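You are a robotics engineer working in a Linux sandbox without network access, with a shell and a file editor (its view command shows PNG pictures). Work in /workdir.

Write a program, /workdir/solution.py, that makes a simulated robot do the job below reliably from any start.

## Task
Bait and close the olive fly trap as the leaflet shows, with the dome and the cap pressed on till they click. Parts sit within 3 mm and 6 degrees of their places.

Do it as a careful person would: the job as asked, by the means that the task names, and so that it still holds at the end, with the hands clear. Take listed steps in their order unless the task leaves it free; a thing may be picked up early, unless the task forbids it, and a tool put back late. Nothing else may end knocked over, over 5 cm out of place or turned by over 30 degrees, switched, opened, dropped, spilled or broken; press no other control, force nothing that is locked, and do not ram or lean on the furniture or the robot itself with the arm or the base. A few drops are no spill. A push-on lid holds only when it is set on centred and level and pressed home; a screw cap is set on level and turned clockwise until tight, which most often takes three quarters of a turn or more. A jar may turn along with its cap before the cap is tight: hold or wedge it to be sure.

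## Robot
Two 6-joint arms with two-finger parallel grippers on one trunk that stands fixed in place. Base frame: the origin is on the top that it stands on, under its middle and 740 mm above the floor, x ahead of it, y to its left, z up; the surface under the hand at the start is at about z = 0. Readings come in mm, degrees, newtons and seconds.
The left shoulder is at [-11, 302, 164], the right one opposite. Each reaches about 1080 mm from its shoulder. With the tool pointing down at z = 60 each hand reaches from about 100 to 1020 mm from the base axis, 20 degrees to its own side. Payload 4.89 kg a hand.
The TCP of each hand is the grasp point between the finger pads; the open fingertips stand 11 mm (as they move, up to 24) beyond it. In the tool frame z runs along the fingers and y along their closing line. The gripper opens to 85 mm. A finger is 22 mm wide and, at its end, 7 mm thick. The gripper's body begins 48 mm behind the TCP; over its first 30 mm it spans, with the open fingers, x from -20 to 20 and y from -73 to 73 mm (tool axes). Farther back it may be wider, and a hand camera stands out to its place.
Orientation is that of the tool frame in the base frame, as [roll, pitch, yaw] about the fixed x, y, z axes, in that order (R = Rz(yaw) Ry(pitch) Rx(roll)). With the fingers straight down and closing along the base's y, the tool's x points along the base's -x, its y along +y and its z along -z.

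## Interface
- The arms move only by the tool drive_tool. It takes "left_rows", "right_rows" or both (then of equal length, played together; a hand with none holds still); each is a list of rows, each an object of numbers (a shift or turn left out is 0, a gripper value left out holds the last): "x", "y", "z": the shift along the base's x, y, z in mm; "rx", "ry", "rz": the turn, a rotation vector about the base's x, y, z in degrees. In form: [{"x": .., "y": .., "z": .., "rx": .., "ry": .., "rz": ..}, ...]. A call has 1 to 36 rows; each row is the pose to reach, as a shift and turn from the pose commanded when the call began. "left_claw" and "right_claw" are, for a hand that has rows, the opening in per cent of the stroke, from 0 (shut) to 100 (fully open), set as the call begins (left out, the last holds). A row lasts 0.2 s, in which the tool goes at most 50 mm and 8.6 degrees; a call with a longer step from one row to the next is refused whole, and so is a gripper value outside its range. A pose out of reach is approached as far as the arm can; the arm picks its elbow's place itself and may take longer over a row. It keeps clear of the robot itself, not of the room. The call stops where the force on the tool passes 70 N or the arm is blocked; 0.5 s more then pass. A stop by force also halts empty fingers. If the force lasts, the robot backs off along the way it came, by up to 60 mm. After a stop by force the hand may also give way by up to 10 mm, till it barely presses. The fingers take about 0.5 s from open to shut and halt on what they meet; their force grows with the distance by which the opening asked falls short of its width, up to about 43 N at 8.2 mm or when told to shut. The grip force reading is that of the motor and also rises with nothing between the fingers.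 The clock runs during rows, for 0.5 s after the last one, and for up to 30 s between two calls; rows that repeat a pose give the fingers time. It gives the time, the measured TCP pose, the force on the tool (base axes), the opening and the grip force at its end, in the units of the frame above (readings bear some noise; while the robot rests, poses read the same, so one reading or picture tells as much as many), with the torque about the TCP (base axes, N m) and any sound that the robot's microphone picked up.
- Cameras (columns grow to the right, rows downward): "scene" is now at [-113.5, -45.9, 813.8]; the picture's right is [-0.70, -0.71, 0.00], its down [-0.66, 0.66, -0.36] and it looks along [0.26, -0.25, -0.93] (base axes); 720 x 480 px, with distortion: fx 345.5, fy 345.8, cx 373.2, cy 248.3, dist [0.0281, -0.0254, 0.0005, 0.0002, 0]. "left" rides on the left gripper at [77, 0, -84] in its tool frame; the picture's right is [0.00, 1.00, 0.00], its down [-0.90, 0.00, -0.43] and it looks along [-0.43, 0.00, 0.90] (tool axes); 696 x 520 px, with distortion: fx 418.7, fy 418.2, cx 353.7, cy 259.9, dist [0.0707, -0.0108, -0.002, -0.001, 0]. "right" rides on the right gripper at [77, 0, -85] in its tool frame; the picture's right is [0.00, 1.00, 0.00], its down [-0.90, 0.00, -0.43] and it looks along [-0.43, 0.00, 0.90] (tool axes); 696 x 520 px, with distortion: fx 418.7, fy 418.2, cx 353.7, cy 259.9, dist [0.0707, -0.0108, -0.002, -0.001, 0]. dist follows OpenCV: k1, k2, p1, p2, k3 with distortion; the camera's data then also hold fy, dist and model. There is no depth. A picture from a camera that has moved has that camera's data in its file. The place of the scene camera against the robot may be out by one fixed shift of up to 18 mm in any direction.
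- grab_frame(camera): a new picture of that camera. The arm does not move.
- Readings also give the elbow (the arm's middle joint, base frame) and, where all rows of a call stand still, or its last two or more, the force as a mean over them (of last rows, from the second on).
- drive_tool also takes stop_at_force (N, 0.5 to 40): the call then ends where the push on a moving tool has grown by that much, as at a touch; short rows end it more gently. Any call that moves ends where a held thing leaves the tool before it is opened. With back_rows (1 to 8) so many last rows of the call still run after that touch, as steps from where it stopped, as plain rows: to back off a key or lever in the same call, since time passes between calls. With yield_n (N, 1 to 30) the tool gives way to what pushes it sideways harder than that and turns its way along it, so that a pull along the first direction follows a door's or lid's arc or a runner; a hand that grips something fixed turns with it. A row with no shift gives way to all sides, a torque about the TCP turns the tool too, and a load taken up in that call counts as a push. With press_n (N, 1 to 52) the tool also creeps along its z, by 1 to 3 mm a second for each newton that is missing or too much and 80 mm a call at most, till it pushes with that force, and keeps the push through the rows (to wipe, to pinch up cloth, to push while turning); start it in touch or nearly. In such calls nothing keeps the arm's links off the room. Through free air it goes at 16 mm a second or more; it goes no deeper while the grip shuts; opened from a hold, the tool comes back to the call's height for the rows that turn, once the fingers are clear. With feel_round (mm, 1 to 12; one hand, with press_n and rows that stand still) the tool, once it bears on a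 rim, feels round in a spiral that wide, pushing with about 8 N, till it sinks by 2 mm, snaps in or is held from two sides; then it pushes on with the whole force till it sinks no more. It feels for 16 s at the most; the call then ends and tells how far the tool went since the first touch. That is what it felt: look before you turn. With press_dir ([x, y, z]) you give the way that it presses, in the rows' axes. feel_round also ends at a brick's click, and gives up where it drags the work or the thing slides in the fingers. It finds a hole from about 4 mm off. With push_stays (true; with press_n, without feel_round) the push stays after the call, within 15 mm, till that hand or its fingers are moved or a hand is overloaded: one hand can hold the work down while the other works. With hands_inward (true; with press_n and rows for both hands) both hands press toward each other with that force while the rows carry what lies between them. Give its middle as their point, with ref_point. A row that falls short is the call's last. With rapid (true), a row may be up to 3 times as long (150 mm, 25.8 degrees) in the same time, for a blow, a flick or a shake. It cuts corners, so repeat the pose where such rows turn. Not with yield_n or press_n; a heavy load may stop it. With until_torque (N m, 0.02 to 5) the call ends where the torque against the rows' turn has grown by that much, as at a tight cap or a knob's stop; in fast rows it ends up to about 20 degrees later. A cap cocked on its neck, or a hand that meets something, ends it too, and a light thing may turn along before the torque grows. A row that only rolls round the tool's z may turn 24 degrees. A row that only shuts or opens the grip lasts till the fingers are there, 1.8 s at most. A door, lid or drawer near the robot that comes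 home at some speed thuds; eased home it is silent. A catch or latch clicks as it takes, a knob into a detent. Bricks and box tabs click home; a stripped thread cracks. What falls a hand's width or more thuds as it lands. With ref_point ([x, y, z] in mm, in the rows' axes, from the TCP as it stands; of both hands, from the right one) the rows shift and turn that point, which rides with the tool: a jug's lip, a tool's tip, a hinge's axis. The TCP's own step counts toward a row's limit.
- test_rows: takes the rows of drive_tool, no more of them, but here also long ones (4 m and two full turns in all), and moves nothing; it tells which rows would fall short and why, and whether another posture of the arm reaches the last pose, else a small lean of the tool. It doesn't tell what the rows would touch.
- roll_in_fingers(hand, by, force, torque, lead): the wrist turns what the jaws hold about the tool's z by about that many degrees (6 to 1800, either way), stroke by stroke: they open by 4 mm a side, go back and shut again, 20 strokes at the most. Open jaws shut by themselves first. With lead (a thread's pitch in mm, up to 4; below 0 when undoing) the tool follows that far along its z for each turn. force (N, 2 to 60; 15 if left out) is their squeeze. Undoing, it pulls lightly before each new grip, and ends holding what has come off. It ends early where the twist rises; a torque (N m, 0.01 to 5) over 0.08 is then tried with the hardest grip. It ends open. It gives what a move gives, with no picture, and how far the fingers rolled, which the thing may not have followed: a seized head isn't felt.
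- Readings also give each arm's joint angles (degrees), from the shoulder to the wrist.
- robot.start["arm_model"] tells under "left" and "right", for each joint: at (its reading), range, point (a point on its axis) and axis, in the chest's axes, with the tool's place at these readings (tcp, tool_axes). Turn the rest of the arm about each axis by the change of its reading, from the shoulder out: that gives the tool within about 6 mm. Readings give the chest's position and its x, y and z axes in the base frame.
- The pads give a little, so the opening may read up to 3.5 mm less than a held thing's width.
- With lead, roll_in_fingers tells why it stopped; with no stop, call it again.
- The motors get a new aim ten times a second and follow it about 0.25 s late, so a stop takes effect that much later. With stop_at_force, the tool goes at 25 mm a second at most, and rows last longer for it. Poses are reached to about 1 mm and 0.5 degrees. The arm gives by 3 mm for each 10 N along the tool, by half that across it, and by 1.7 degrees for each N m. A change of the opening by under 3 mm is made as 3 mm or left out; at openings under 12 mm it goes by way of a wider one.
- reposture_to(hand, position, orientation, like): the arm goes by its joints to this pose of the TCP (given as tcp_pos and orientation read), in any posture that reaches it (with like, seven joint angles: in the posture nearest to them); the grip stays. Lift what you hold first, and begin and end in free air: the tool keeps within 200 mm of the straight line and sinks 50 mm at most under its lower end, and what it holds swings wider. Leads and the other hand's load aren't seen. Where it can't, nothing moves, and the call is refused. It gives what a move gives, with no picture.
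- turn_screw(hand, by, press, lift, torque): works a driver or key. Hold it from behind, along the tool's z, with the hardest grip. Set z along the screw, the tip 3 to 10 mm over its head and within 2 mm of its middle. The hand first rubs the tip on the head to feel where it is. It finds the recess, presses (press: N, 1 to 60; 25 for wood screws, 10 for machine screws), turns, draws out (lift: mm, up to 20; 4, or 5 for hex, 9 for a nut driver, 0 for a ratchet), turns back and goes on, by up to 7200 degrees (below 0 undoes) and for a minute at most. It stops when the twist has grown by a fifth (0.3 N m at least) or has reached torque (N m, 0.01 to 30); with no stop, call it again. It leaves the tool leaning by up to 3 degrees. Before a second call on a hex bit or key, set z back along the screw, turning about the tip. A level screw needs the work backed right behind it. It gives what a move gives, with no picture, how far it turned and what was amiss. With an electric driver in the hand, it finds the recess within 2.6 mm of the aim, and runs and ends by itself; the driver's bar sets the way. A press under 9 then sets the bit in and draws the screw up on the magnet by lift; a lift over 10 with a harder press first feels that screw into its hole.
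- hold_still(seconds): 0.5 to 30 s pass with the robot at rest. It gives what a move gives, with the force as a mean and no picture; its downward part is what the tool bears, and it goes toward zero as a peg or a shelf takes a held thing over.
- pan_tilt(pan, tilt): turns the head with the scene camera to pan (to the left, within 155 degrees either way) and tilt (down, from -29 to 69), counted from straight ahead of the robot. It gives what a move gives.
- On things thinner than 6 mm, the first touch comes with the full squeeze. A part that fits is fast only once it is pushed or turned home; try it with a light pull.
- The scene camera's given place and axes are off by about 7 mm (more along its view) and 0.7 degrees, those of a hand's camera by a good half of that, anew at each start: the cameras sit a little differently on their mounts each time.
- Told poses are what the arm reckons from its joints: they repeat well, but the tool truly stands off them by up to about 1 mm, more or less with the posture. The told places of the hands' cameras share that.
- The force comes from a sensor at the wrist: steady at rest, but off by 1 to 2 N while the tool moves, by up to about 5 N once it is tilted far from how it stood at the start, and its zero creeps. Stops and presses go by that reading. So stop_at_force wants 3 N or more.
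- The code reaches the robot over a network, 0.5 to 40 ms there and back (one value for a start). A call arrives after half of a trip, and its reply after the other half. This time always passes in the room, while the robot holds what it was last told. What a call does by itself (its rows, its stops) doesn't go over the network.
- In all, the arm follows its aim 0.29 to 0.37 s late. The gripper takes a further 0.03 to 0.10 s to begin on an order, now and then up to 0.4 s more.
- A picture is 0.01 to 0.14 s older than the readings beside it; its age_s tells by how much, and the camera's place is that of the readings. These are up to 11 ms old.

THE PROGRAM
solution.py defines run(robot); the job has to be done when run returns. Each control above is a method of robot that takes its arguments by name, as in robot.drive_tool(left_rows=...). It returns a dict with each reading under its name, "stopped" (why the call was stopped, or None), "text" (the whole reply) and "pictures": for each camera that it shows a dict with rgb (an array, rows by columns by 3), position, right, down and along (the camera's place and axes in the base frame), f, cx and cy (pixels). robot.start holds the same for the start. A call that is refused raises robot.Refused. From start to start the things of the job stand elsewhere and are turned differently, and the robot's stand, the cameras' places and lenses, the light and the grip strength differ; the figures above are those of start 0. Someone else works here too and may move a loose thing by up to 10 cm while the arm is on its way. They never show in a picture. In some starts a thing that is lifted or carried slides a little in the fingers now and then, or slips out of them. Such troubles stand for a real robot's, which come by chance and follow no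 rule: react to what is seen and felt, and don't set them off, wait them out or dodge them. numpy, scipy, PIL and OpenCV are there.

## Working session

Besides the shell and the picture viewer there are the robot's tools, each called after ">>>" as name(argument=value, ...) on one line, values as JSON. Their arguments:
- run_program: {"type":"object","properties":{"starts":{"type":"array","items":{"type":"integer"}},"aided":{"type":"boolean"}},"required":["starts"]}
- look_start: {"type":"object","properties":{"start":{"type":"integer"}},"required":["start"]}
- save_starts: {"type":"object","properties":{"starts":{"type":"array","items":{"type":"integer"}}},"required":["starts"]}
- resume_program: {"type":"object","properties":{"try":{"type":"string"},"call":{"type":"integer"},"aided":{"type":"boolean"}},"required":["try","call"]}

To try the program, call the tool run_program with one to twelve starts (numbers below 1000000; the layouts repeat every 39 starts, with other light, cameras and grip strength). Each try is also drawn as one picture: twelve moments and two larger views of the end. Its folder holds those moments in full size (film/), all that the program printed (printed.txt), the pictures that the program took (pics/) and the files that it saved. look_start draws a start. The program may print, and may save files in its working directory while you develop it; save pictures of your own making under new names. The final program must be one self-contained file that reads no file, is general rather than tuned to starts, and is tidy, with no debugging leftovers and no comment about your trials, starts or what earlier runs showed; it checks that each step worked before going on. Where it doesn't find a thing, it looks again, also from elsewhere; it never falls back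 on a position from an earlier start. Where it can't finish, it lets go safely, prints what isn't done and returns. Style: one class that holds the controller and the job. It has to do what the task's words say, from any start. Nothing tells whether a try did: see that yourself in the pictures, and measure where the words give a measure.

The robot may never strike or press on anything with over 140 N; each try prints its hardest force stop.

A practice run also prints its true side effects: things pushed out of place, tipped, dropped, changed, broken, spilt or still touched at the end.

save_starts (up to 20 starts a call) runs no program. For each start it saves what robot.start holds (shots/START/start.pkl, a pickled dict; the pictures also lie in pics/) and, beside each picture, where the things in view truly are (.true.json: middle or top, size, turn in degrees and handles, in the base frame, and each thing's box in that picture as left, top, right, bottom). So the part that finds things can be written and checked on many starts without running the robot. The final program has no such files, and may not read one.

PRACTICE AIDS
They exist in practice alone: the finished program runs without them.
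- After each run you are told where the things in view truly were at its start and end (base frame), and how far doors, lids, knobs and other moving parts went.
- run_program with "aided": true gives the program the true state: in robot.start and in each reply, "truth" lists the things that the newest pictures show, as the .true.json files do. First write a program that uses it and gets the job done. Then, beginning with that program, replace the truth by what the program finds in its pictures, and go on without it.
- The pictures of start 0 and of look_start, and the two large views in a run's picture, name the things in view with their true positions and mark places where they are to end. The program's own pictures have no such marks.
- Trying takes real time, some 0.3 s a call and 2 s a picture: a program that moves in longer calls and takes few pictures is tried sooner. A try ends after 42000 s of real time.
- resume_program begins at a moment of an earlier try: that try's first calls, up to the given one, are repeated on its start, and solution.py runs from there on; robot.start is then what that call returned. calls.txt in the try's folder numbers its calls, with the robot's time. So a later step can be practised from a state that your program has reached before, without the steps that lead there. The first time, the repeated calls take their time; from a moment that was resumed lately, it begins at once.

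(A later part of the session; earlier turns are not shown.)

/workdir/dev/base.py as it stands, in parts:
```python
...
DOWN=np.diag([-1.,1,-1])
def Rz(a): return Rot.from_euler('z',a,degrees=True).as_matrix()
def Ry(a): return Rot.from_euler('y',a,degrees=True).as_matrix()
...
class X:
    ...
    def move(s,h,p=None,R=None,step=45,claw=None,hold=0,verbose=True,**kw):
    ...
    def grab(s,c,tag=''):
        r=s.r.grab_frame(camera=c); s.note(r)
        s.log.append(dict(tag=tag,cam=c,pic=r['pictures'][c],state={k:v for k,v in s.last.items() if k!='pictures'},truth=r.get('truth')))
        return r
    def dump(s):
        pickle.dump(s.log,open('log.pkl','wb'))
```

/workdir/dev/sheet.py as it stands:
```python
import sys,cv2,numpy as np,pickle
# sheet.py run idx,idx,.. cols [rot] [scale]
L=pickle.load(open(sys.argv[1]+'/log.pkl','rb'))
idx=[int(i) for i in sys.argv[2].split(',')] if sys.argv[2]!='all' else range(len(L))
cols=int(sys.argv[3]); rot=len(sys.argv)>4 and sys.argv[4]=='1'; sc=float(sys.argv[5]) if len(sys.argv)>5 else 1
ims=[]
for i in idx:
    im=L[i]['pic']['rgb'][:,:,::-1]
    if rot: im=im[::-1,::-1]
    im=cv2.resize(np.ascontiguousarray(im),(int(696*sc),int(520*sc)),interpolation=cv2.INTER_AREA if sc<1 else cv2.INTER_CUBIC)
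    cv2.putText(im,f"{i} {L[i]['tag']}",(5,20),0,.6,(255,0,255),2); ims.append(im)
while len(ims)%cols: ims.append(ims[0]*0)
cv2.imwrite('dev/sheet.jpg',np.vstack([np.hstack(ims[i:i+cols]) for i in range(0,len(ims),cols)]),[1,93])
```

View /workdir/dev/sheet.jpg

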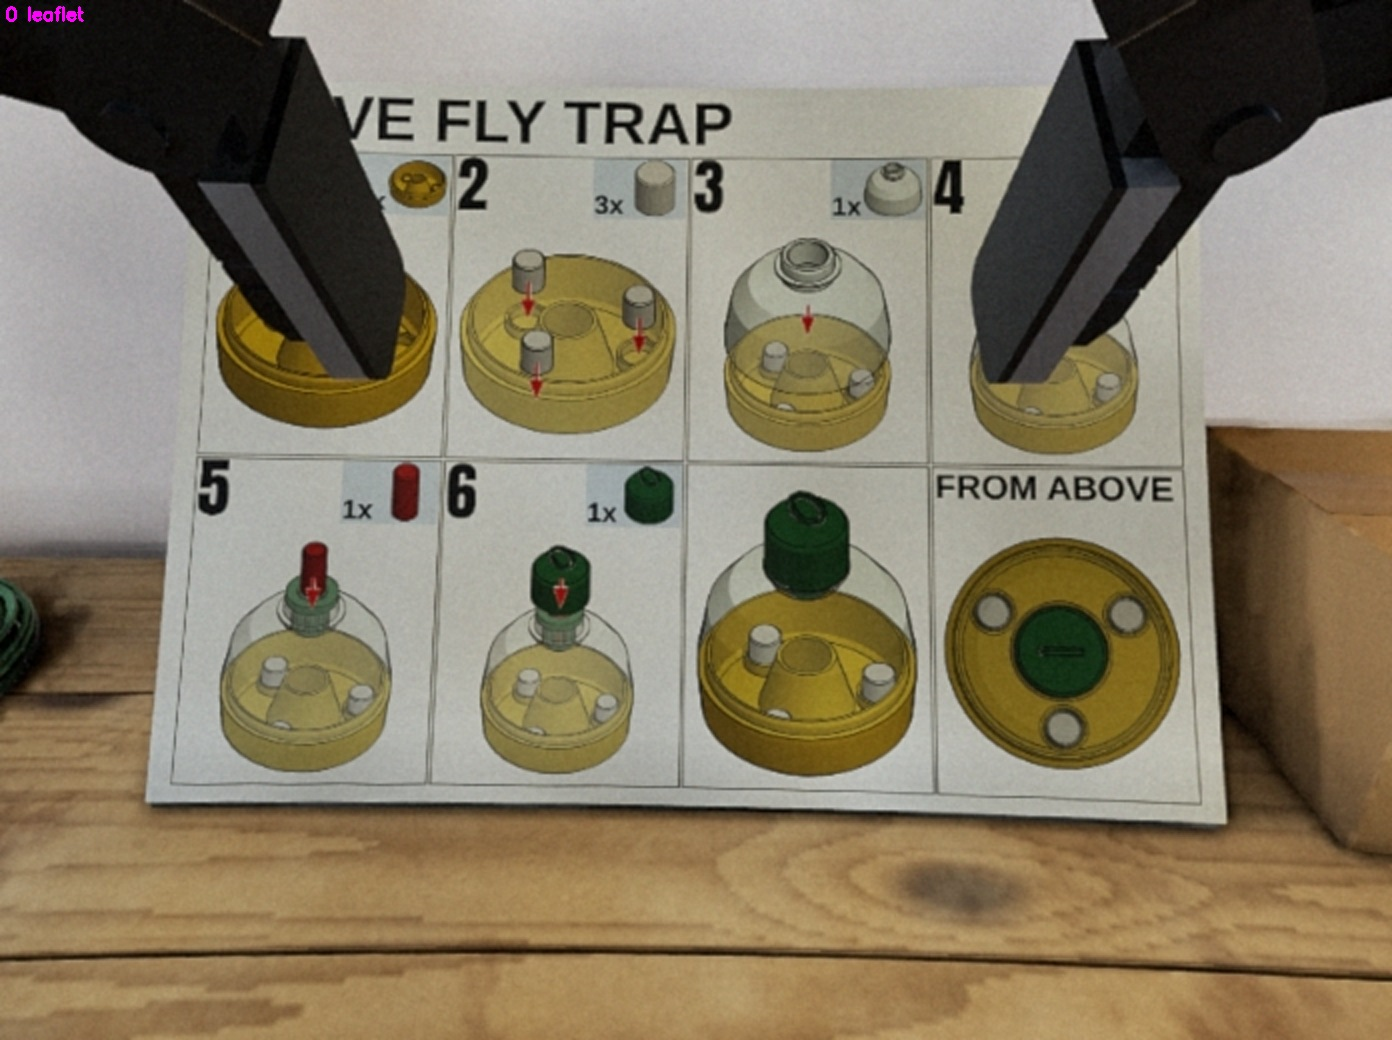

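View /workdir/dev/s1.jpg

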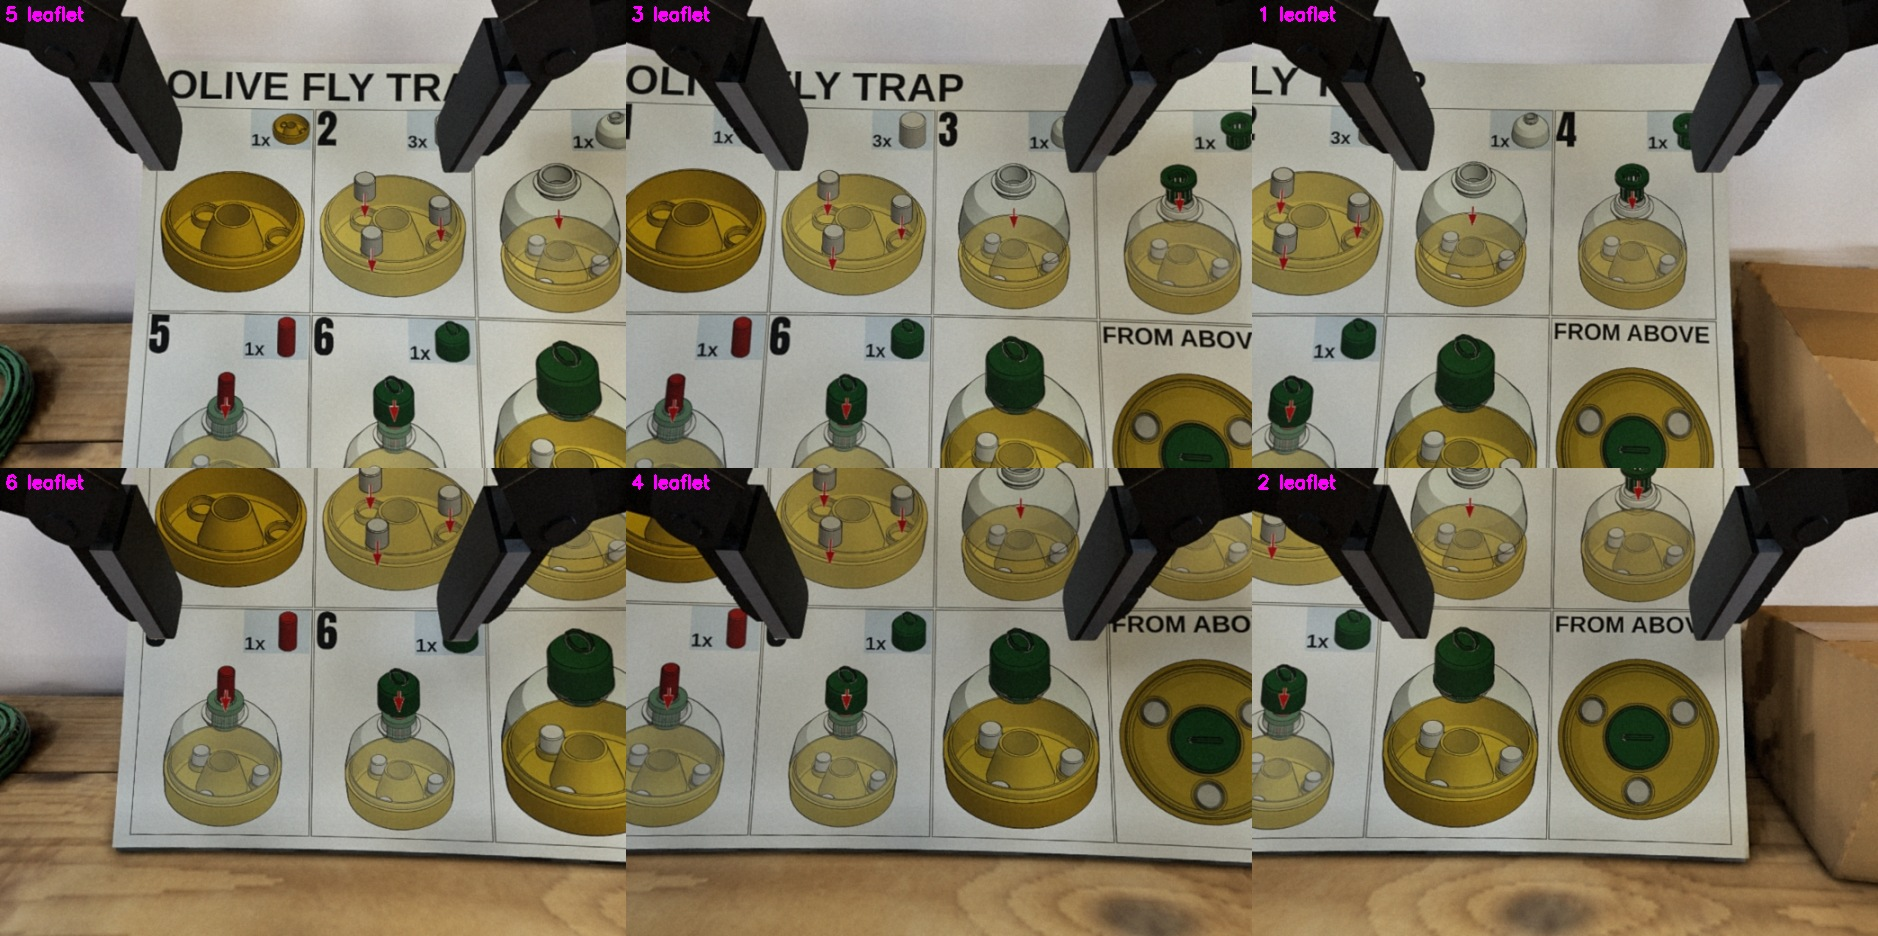

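View /workdir/dev/s2.jpg

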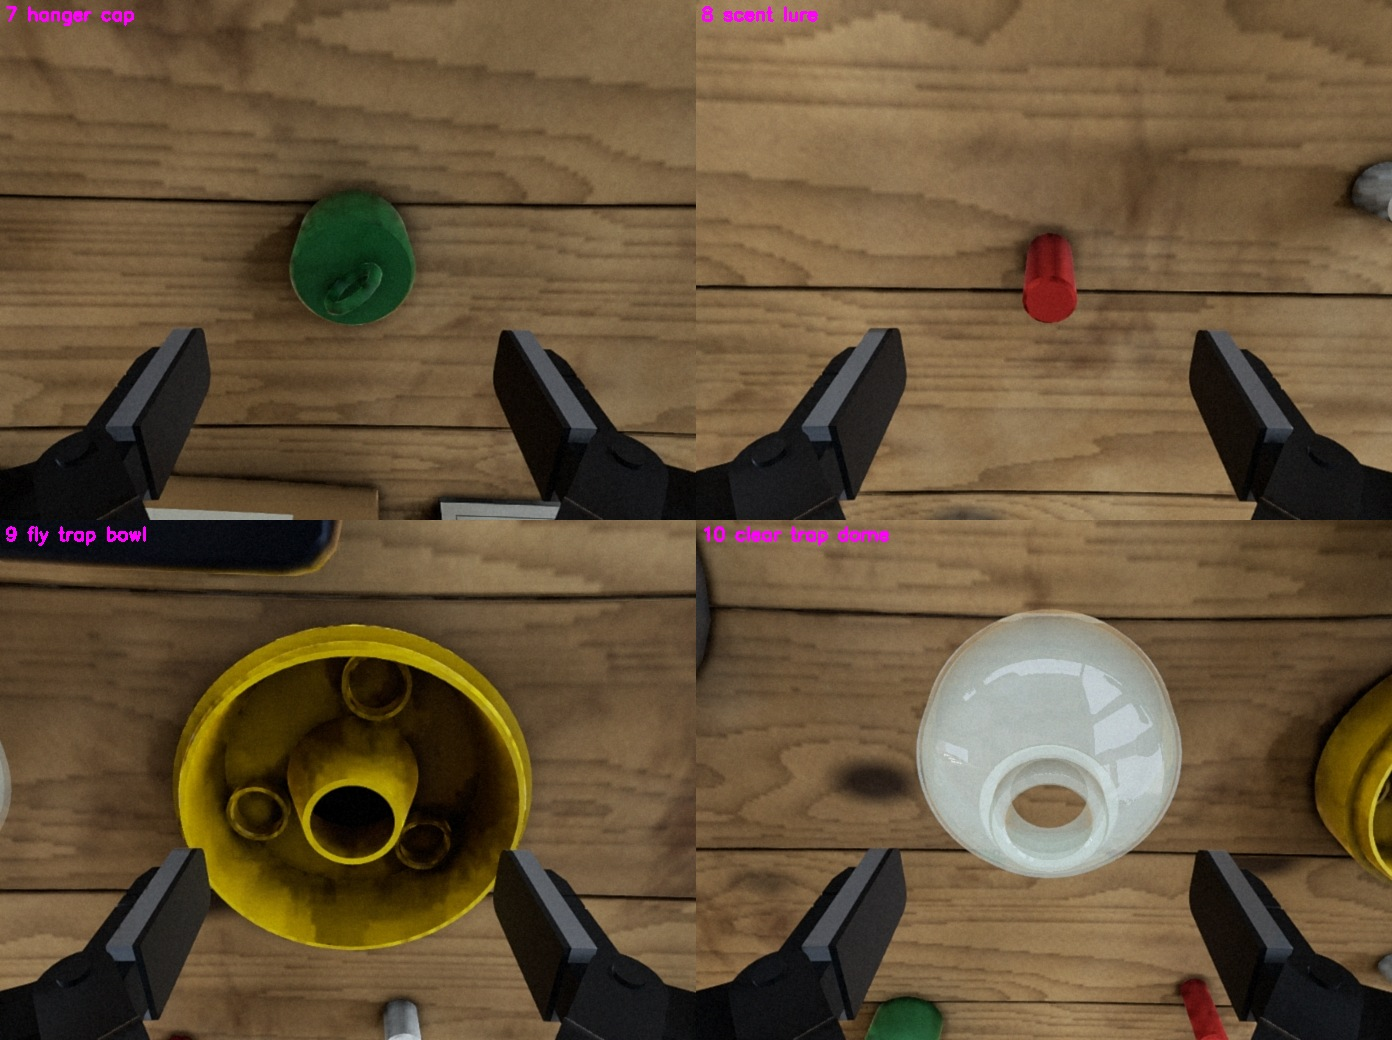

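```bash
cd /workdir; cat > dev/e2.py <<'E'
def run(robot):
    x=X(robot)
    h='right'
    T=lambda n,i=0: np.array(x.truth[n][i]['centre'])
    def side(h,c,az,dist,camz,tilt=65,tag=''):
        R=Rz(az)@Ry(-tilt)@DOWN
        u=np.array([np.cos(np.radians(az)),np.sin(np.radians(az)),0])
        cam=np.r_[c[:2],camz]-dist*u
        p=cam-R@np.array([77,0,-84.5])
        x.move(h,[p[0],p[1],260],R,verbose=False); x.move(h,p,R); x.move(h,hold=1,verbose=False); x.grab(h,tag)
        x.move(h,[p[0],p[1],260],R,verbose=False)
    def top(h,c,z,yaws,tag,off=0):
        x.move(h,[c[0],c[1],220],Rz(yaws[0])@DOWN,verbose=False)
        for y in yaws:
            R=Rz(y)@DOWN
            x.move(h,np.array([c[0],c[1],z])-off*R[:,0],R,hold=1); x.grab(h,tag)
        x.move(h,[c[0],c[1],220],DOWN,verbose=False)
    top(h,T('fly trap bowl'),75,[-90,0,90],'bowl')
    top(h,T('fly trap bowl'),75,[-90,0,90],'bowl',off=50)
    top(h,T('fly trap bowl'),180,[-60,60],'bowl',off=0)
    top(h,T('clear trap dome'),125,[-90,0,90],'dome')
    top(h,T('hanger cap'),85,[-90,0,90],'cap')
    top(h,T('scent lure'),70,[-90,0,90],'lure')
    top(h,T('lure basket'),65,[-90,0,90],'basket')
    top(h,T('bait tablet',0),50,[-90,0,90],'tablet')
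    x.move(h,[400,-200,300],DOWN)
    side(h,T('hanger cap'),60,130,70,tag='cap side')
    side(h,T('scent lure'),90,130,70,tag='lure side')
    side(h,T('lure basket'),90,130,70,tag='basket side')
    side(h,T('fly trap bowl'),135,180,70,tag='bowl side')
    side(h,T('clear trap dome'),150,200,90,tag='dome side')
    x.move(h,[400,-200,300],DOWN)
    x.dump()
E
cat dev/base.py dev/e2.py > solution.py; grep -A12 '^37 ' dev/tab.txt;  grep -A10 '^5 ' dev/tab.txt;  grep -A10 '^12 ' dev/tab.txt
```

```text
37 L [601.9, 493.1, 280.6] [180.0, 0.0, 180.0] R [560.5, -23.2, 329.2] [180.0, 0.0, -180.0] [-5.2, 64.1] [-87.1  -6.5 819.4]
      bait tablet [100.0, 154.0, 11.0] [20.0, 20.0, 22.0] 5.0 0
      bait tablet [232.0, 175.0, 11.0] [20.0, 20.0, 22.0] -68.0 0
      bait tablet [365.0, 170.0, 11.0] [20.0, 20.0, 22.0] -55.0 0
      clear trap dome [466.0, -110.0, 48.0] [134.0, 133.0, 95.0] -15.0 0
      coil of garden wire [630.0, 400.0, 10.0] [208.0, 208.0, 20.0] -90.0 0
      fly trap bowl [140.0, 43.0, 22.0] [133.0, 131.0, 43.0] -5.0 0
      hanger cap [325.0, -333.0, 29.0] [53.0, 53.0, 58.0] 43.0 0
      leaflet [664.0, 37.0, 133.0] [420.0, 193.0, 265.0] -91.0 0
      lure basket [311.0, 235.0, 19.0] [42.0, 42.0, 38.0] -113.0 0
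      scent lure [316.0, -85.0, 22.0] [20.0, 20.0, 44.0] -147.0 0
38 L [381.4, -74.2, 356.9] [180.0, -0.1, 180.0] R [161.6, -802.7, 336.6] [179.9, 0.0, 179.9] [-26.2, 62.7] [-92.3 -33.3 821.3]
      bait tablet [140.0, -116.0, 11.0] [20.0, 20.0, 22.0] 39.0 0
5 L [561.1, 2.1, 339.7] [-180.0, 0.0, 180.0] R [411.8, -457.4, 350.9] [-180.0, 0.0, 180.0] [-21.5, 62.7] [-89.7 -27.7 821.2]
      bait tablet [224.0, -188.0, 11.0] [20.0, 20.0, 22.0] 81.0 0
      bait tablet [247.0, -18.0, 11.0] [20.0, 20.0, 22.0] 135.0 0
      bait tablet [322.0, -215.0, 11.0] [20.0, 20.0, 22.0] -56.0 0
      clear trap dome [344.0, -473.0, 48.0] [134.0, 133.0, 95.0] -90.0 0
      coil of garden wire [630.0, 200.0, 10.0] [208.0, 208.0, 20.0] -90.0 0
      fly trap bowl [243.0, 108.0, 22.0] [133.0, 131.0, 43.0] 177.0 0
      hanger cap [443.0, -328.0, 29.0] [53.0, 53.0, 58.0] 17.0 0
      leaflet [658.0, -194.0, 133.0] [420.0, 193.0, 265.0] -88.0 0
      lure basket [376.0, -177.0, 19.0] [42.0, 42.0, 38.0] 1.0 0
      taped carton of refills [630.0, -610.0, 55.0] [260.0, 180.0, 110.0] -95.0 0
12 L [539.3, 563.8, 275.5] [-180.0, 0.0, -180.0] R [385.4, 48.4, 351.4] [-180.0, 0.0, 179.9] [9.4, 65.4] [-89.8  11.6 817.7]
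      bait tablet [146.0, 138.0, 11.0] [20.0, 20.0, 22.0] 102.0 0
      bait tablet [258.0, 310.0, 11.0] [20.0, 20.0, 22.0] -10.0 0
      bait tablet [295.0, 400.0, 11.0] [20.0, 20.0, 22.0] -89.0 0
      clear trap dome [169.0, -43.0, 48.0] [134.0, 133.0, 95.0] 149.0 0
      coil of garden wire [630.0, 600.0, 10.0] [208.0, 208.0, 20.0] -90.0 0
      fly trap bowl [384.0, 281.0, 22.0] [133.0, 131.0, 43.0] -129.0 0
      hanger cap [311.0, -169.0, 29.0] [53.0, 53.0, 58.0] -154.0 0
      leaflet [659.0, 218.0, 133.0] [420.0, 193.0, 265.0] -91.0 0
      lure basket [117.0, 226.0, 19.0] [42.0, 42.0, 38.0] -114.0 0
      scent lure [201.0, 122.0, 22.0] [20.0, 20.0, 44.0] 10.0 0
```

>>> run_program(starts=[3], aided=true)

```text
start 3: the program ran to its end; ended at 148 s after 89 calls; force stops 0; side effects: none; picture: runs/005_start3/film.png
truly, at the start (base frame, mm): fly trap bowl middle [153.0, 30.0, 22.0], turned -101.0 degrees; bait tablet middle [359.0, 159.0, 11.0], turned -39.0 degrees; bait tablet middle [308.0, 60.0, 11.0], turned 122.0 degrees; bait tablet middle [368.0, 291.0, 11.0], turned -122.0 degrees; lure basket middle [318.0, 232.0, 19.0], turned 44.0 degrees; scent lure middle [340.0, -74.0, 22.0], turned 109.0 degrees; clear trap dome middle [142.0, -185.0, 48.0], turned 105.0 degrees; hanger cap middle [379.0, -292.0, 29.0], turned -53.0 degrees; leaflet middle [656.0, -24.0, 133.0], turned -91.0 degrees; coil of garden wire middle [630.0, 400.0, 10.0], turned -90.0 degrees; taped carton of refills middle [630.0, -410.0, 55.0], turned -95.0 degrees
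truly, at the end (base frame, mm): fly trap bowl middle [153.0, 30.0, 22.0], turned -101.0 degrees; bait tablet middle [359.0, 159.0, 11.0], turned -39.0 degrees; bait tablet middle [308.0, 60.0, 11.0], turned 122.0 degrees; bait tablet middle [368.0, 291.0, 11.0], turned -122.0 degrees; lure basket middle [318.0, 232.0, 19.0], turned 44.0 degrees; scent lure middle [340.0, -74.0, 22.0], turned 109.0 degrees; clear trap dome middle [142.0, -185.0, 48.0], turned 105.0 degrees; hanger cap middle [379.0, -292.0, 29.0], turned -53.0 degrees; coil of garden wire middle [630.0, 400.0, 10.0], turned -90.0 degrees; leaflet middle [656.0, -24.0, 133.0], turned -91.0 degrees; taped carton of refills middle [630.0, -410.0, 55.0], turned -95.0 degrees
 70.] -> [340.2 -73.8  70.2] [180.0, -0.1, -90.1] F [0.2, 0.2, 0.3] open 85.3 0.0 J [33.5, 6.1, 0.0, 128.3, 134.3, 90.1, -56.3] stop None t 78.9 pics []
move right [318. 232.  65.] -> [318.  231.8  65.2] [-179.8, 0.1, 90.1] F [0.0, 0.2, 0.4] open 85.3 0.2 J [57.4, 36.2, 0.0, 84.3, 120.4, 89.9, 147.2] stop None t 86.8 pics []
move right [318. 232.  65.] -> [317.8 231.8  64.9] [-179.8, 0.1, -179.9] F [-0.1, 0.3, 0.1] open 85.3 0.1 J [57.5, 36.2, 0.0, 84.4, 120.5, 90.1, 57.3] stop None t 90.1 pics []
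move right [318. 232.  65.] -> [317.6 232.1  64.6] [-179.9, 0.0, -89.9] F [0.0, 0.1, 0.2] open 85.3 0.1 J [57.4, 36.2, 0.0, 84.6, 120.8, 90.1, -32.7] stop None t 93.4 pics []
move right [359. 159.  50.] -> [358.4 159.1  50. ] [-179.8, 0.0, 90.0] F [0.3, 0.2, 0.5] open 85.3 0.1 J [50.8, 31.6, 0.0, 94.9, 126.5, 89.9, 140.8] stop None t 101.3 pics []
move right [359. 159.  50.] -> [358.8 159.   50. ] [-179.9, -0.1, -179.9] F [0.0, 0.4, 0.2] open 85.3 0.0 J [50.8, 31.7, 0.0, 94.9, 126.4, 90.0, 50.7] stop None t 104.7 pics []
move right [359. 159.  50.] -> [358.7 159.1  49.8] [-180.0, -0.1, -90.0] F [0.0, 0.3, -0.2] open 85.3 0.1 J [50.9, 31.7, 0.0, 94.9, 126.6, 90.1, -39.1] stop None t 108.0 pics []
move right [ 400. -200.  300.] -> [ 399.6 -200.3  300.2] [179.8, 0.1, 180.0] F [-0.3, 0.5, 0.3] open 85.3 0.1 J [13.5, -14.9, 0.0, 109.7, 94.9, 89.8, 13.5] stop None t 113.6 pics []
move right [ 368.6 -310.1  104.1] -> [ 377.2 -279.6  270. ] [169.7, 47.1, -143.8] F [-1.9, -0.5, -2.0] open 85.3 0.1 J [-40.8, -53.2, 0.0, 140.9, 86.6, 42.1, -82.0] stop None t 117.0 pics []
move right [340.  -94.9 104.1] -> [339.4 -94.5 103.8] [-179.6, 65.1, -89.3] F [-2.7, 0.4, -5.0] open 85.3 0.2 J [-5.8, 2.2, 0.0, 154.5, 143.8, 25.6, -104.5] stop None t 122.5 pics []
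move right [318.  211.1 104.1] -> [317.9 211.3 104.3] [-179.6, 65.1, -89.3] F [-3.0, 0.1, -5.0] open 85.3 0.0 J [41.8, 39.7, 0.0, 119.6, 214.4, 47.3, -25.6] stop None t 128.7 pics []
move right [203.1 -20.1 104.1] -> [202.6 -20.  104. ] [-179.8, 65.3, -44.5] F [-1.9, 2.6, -5.3] open 85.3 0.1 J [19.1, 7.1, 0.0, 135.5, 98.7, 35.4, -139.8] stop None t 134.7 pics []
move right [ 220.7 -230.4  124.1] -> [ 220.4 -230.4  124. ] [179.8, 65.3, -29.9] F [-1.6, 3.0, -5.4] open 85.3 0.1 J [-8.9, 1.3, 0.0, 133.0, 70.5, 71.2, -170.9] stop None t 140.5 pics []
move right [ 400. -200.  300.] -> [ 400.3 -199.9  299.7] [179.6, 0.2, -179.8] F [-0.7, 0.4, -0.1] open 85.3 0.0 J [13.4, -15.0, 0.0, 109.8, 95.1, 89.7, 13.1] stop None t 147.8 pics []
```

```bash
cd /workdir; cut -c1-260 runs/005_start3/printed.txt | head -9; grep -v 'stop None' runs/005_start3/printed.txt; python3 dev/sheet.py runs/005_start3 24,25,26,27 2 1 1.2; cp dev/sheet.jpg dev/s1.jpg;  python3 dev/sheet.py runs/005_start3 1,4,6,9,12,18,21,15,3 3 0 0.9
```

```text
move right [153.  30.  75.] -> [152.6  30.1  75.2] [-179.9, 0.0, 89.8] F [0.1, 0.3, 0.1] open 85.3 0.1 J [61.3, 7.3, 0.0, 125.9, 133.0, 89.9, 151.5] stop None t 4.8 pics []
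move right [153.  30.  75.] -> [152.4  30.1  75. ] [-179.9, 0.0, -179.8] F [0.1, 0.2, 0.5] open 85.3 0.1 J [61.5, 7.3, 0.0, 125.9, 133.1, 90.1, 61.3] stop None t 8.1 pics []
move right [153.  30.  75.] -> [152.3  30.1  74.7] [-180.0, 0.0, -89.9] F [0.2, 0.5, 0.4] open 85.3 0.1 J [61.4, 7.3, 0.0, 126.0, 133.3, 90.0, -28.7] stop None t 11.4 pics []
move right [153. -20.  75.] -> [153.3 -20.   75.5] [-179.9, -0.2, 90.0] F [0.2, 0.6, 0.2] open 85.3 0.1 J [57.7, 0.7, 0.0, 133.2, 134.0, 89.8, 147.7] stop None t 19.3 pics []
move right [203.  30.  75.] -> [203.4  30.   74.6] [-179.9, -0.3, -179.8] F [-0.6, 0.0, 0.0] open 85.3 0.0 J [55.8, 9.0, 0.0, 123.8, 132.6, 89.8, 55.6] stop None t 22.6 pics []
move right [153.  80.  75.] -> [152.8  79.5  75.2] [-179.7, -0.1, -90.1] F [0.3, -0.2, 0.1] open 85.3 0.0 J [64.3, 13.2, 0.0, 118.4, 131.7, 90.3, -25.6] stop None t 26.0 pics []
move right [153.  30. 180.] -> [152.9  30.3 180.3] [180.0, 0.1, 120.0] F [-0.1, 0.1, 0.5] open 85.3 0.1 J [61.4, -2.0, 0.0, 117.1, 115.1, 90.1, 121.4] stop None t 32.5 pics []
move right [153.  30. 180.] -> [152.7  30.3 180.1] [179.8, 0.1, -120.0] F [0.2, 0.4, 0.1] open 85.3 0.0 J [61.3, -2.1, 0.0, 117.3, 115.3, 89.9, 1.3] stop None t 36.4 pics []
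move right [ 142. -185.  125.] -> [ 141.4 -185.   125.1] [-179.9, -0.3, 90.3] F [-0.1, 0.1, 0.5] open 85.3 0.0 J [38.0, -37.8, 0.0, 147.6, 109.9, 89.7, 127.7] stop None t 43.3 pics []
```

View /workdir/dev/s1.jpg

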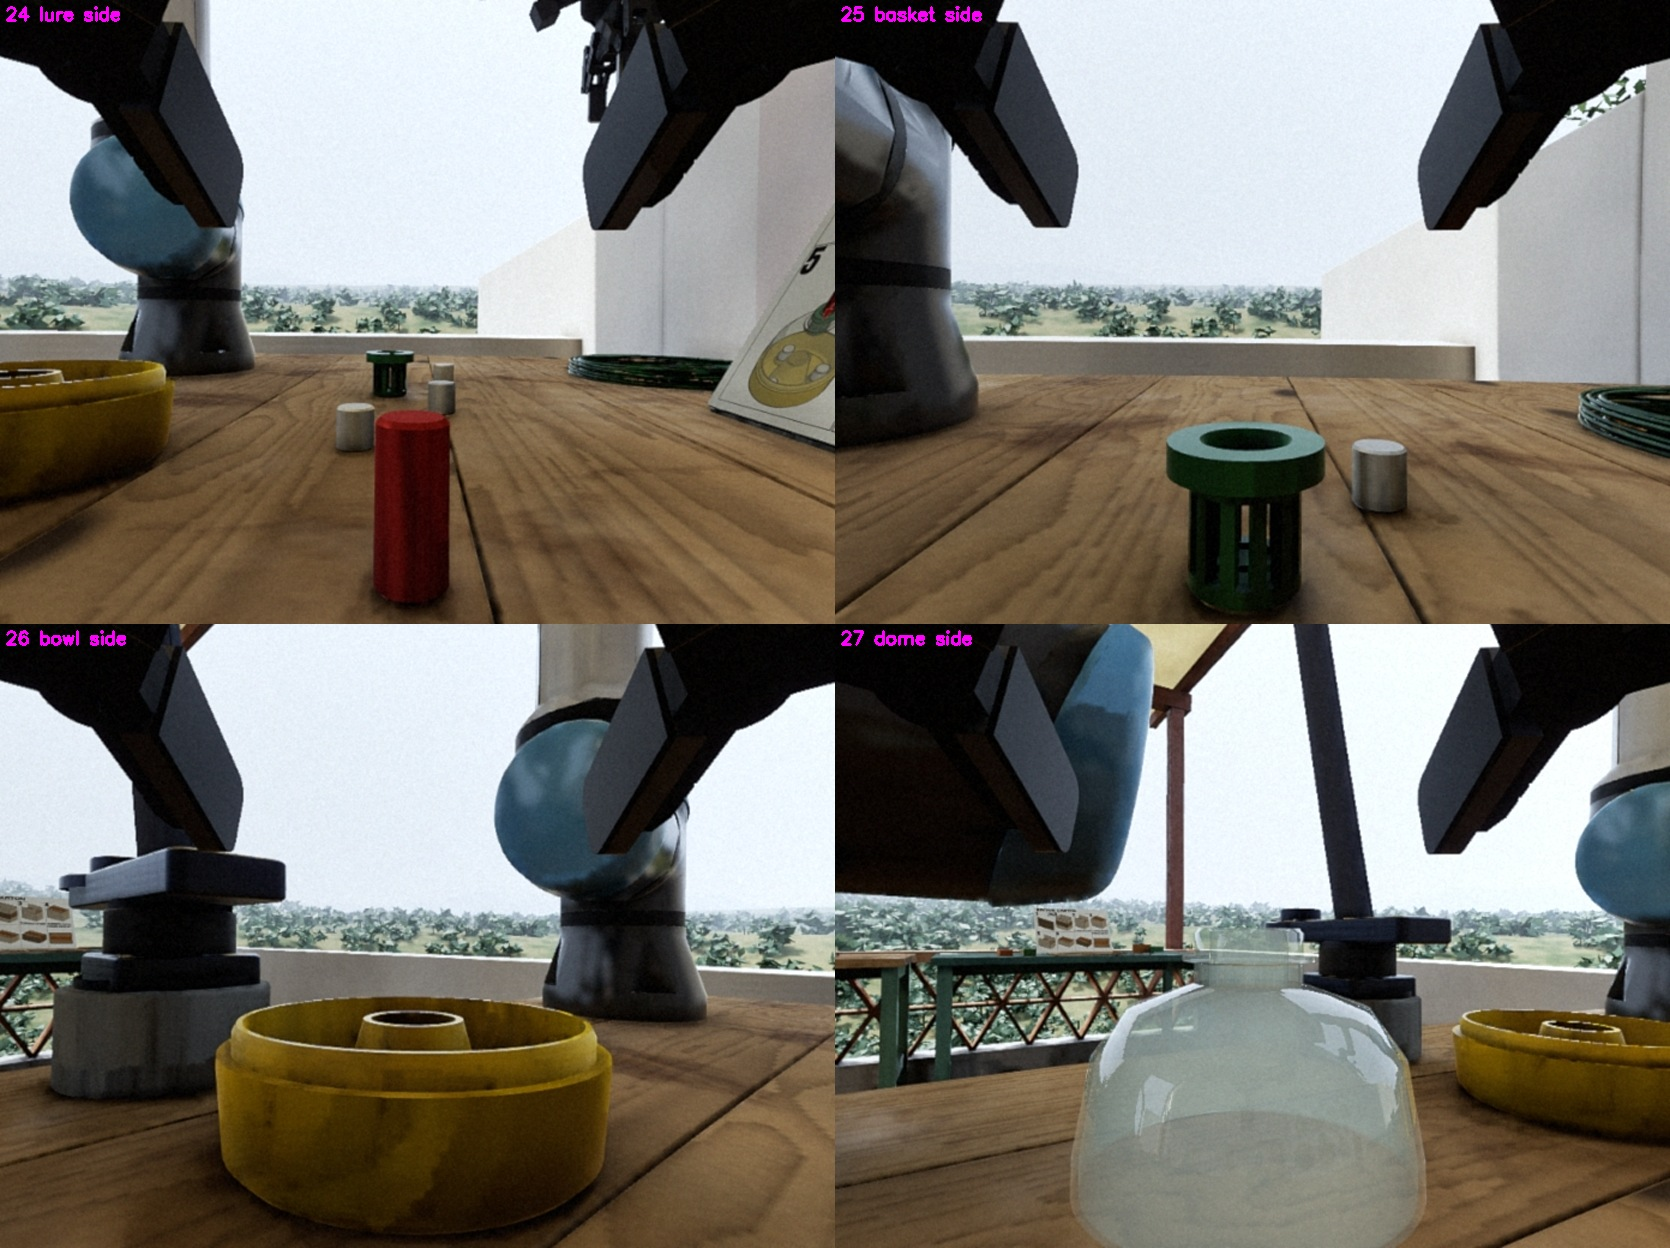

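View /workdir/dev/sheet.jpg

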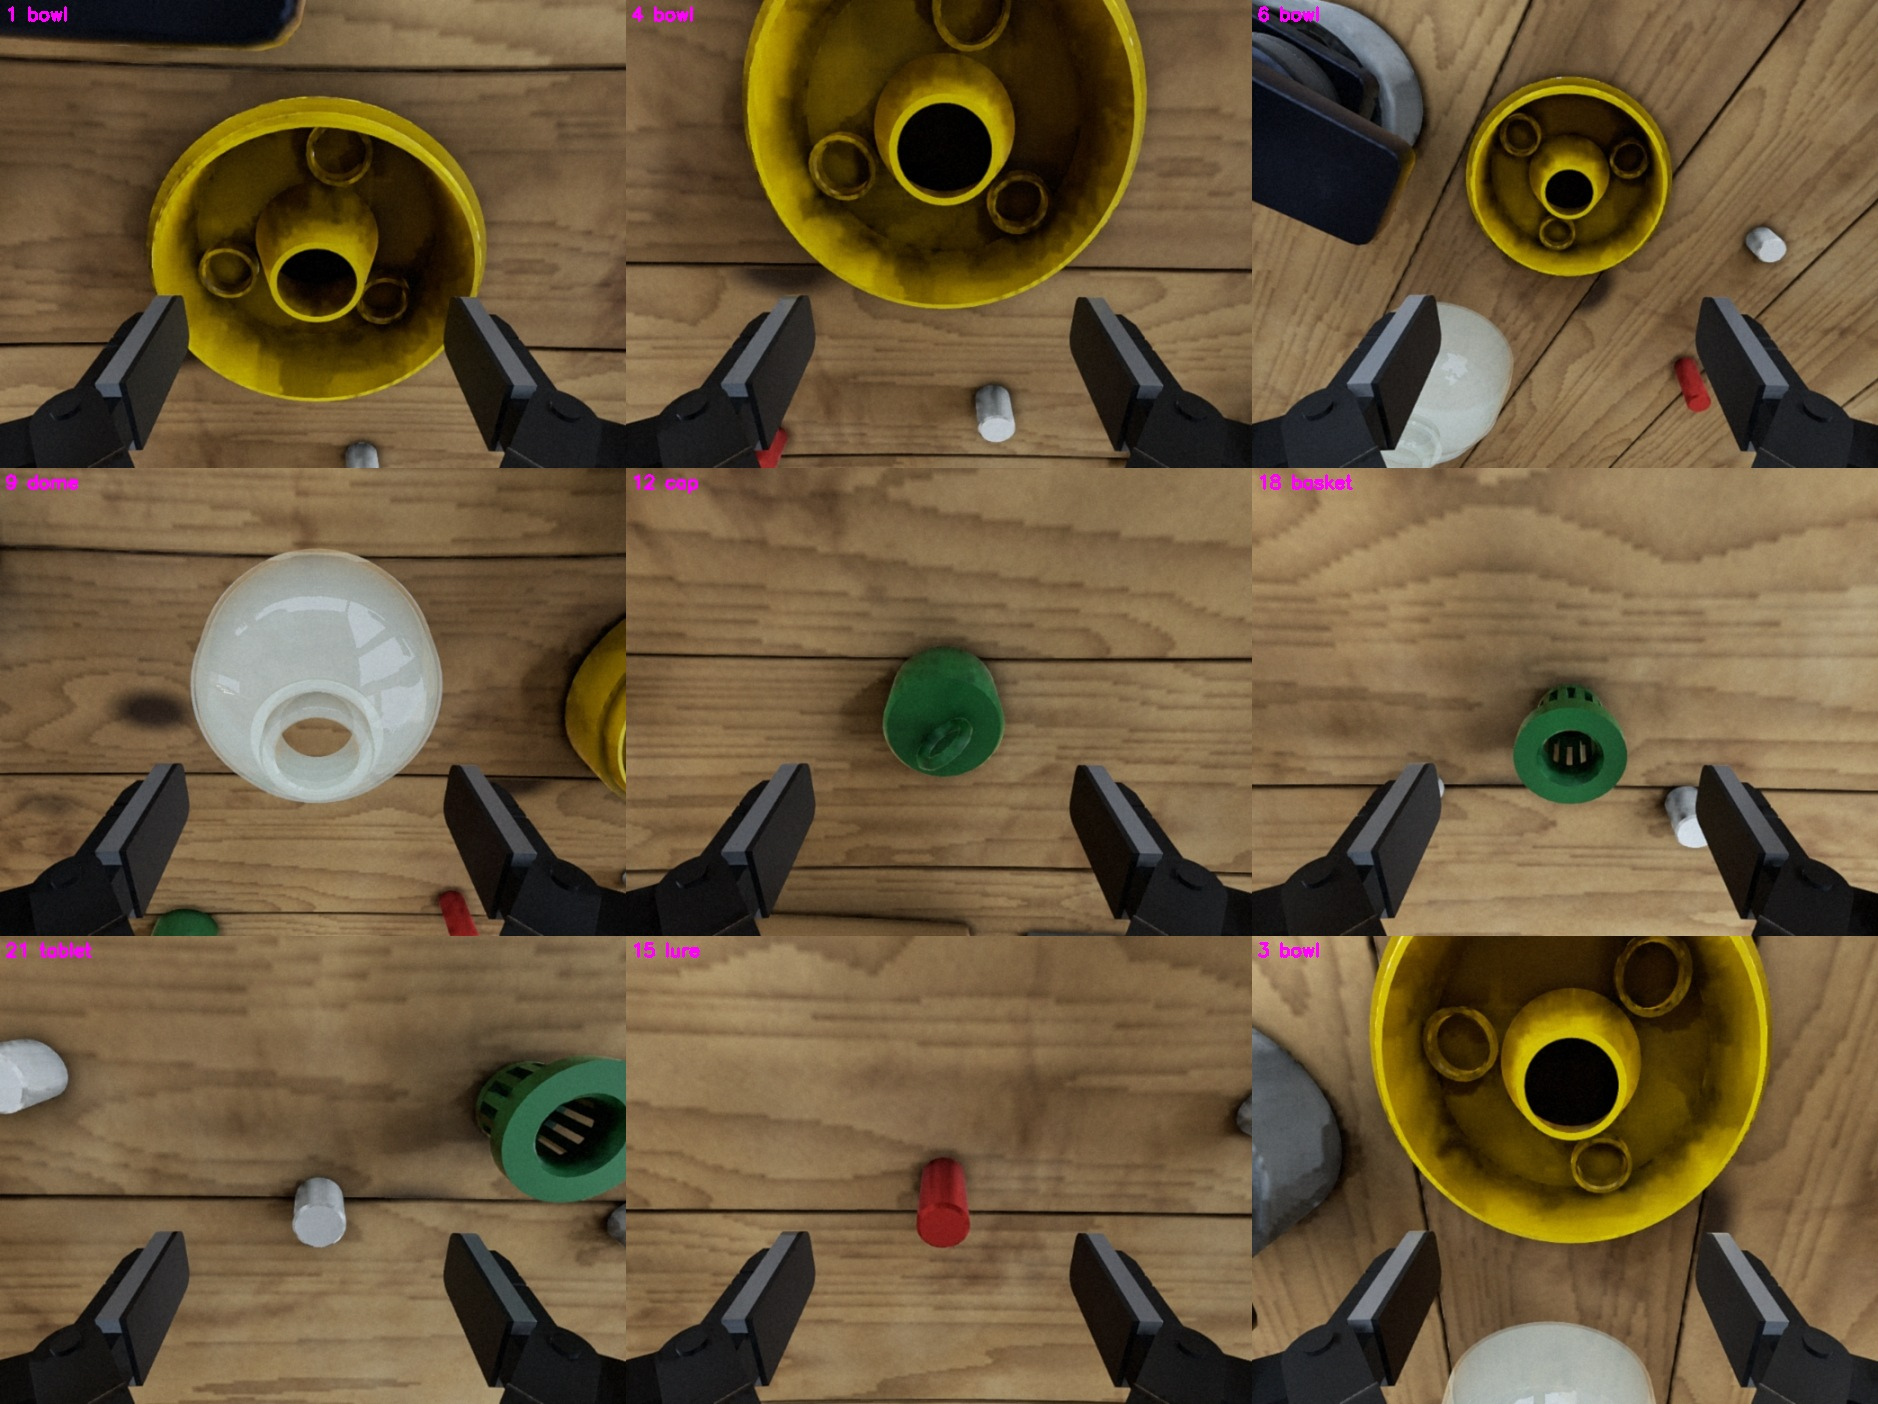

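```bash
cd /workdir; cat > dev/crop.py <<'E'
import sys,cv2,numpy as np,pickle
# crop.py run  idx:x0:y0:x1:y1[:rot] ... ; out dev/sheet.jpg  (each scaled to 700 high)
L=pickle.load(open(sys.argv[1]+'/log.pkl','rb'))
ims=[]
for a in sys.argv[2:]:
    v=[int(t) for t in a.split(':')]
    im=L[v[0]]['pic']['rgb'][:,:,::-1]
    if len(v)>5: im=im[::-1,::-1]
    im=np.ascontiguousarray(im[v[2]:v[4],v[1]:v[3]])
    s=min(700/im.shape[0],800/im.shape[1])
    im=cv2.resize(im,None,fx=s,fy=s,interpolation=cv2.INTER_CUBIC)
    c=np.zeros((700,800,3),np.uint8); c[:im.shape[0],:im.shape[1]]=im[:700,:800]; ims.append(c)
if len(ims)%2: ims.append(ims[0]*0)
cv2.imwrite('dev/sheet.jpg',np.vstack([np.hstack(ims[i:i+2]) for i in range(0,len(ims),2)]),[1,93])
E
python3 dev/crop.py runs/005_start3 27:270:240:420:340:1 26:160:290:280:420:1 9:260:210:440:390 12:270:180:440:360
```

```text
(no output)
```

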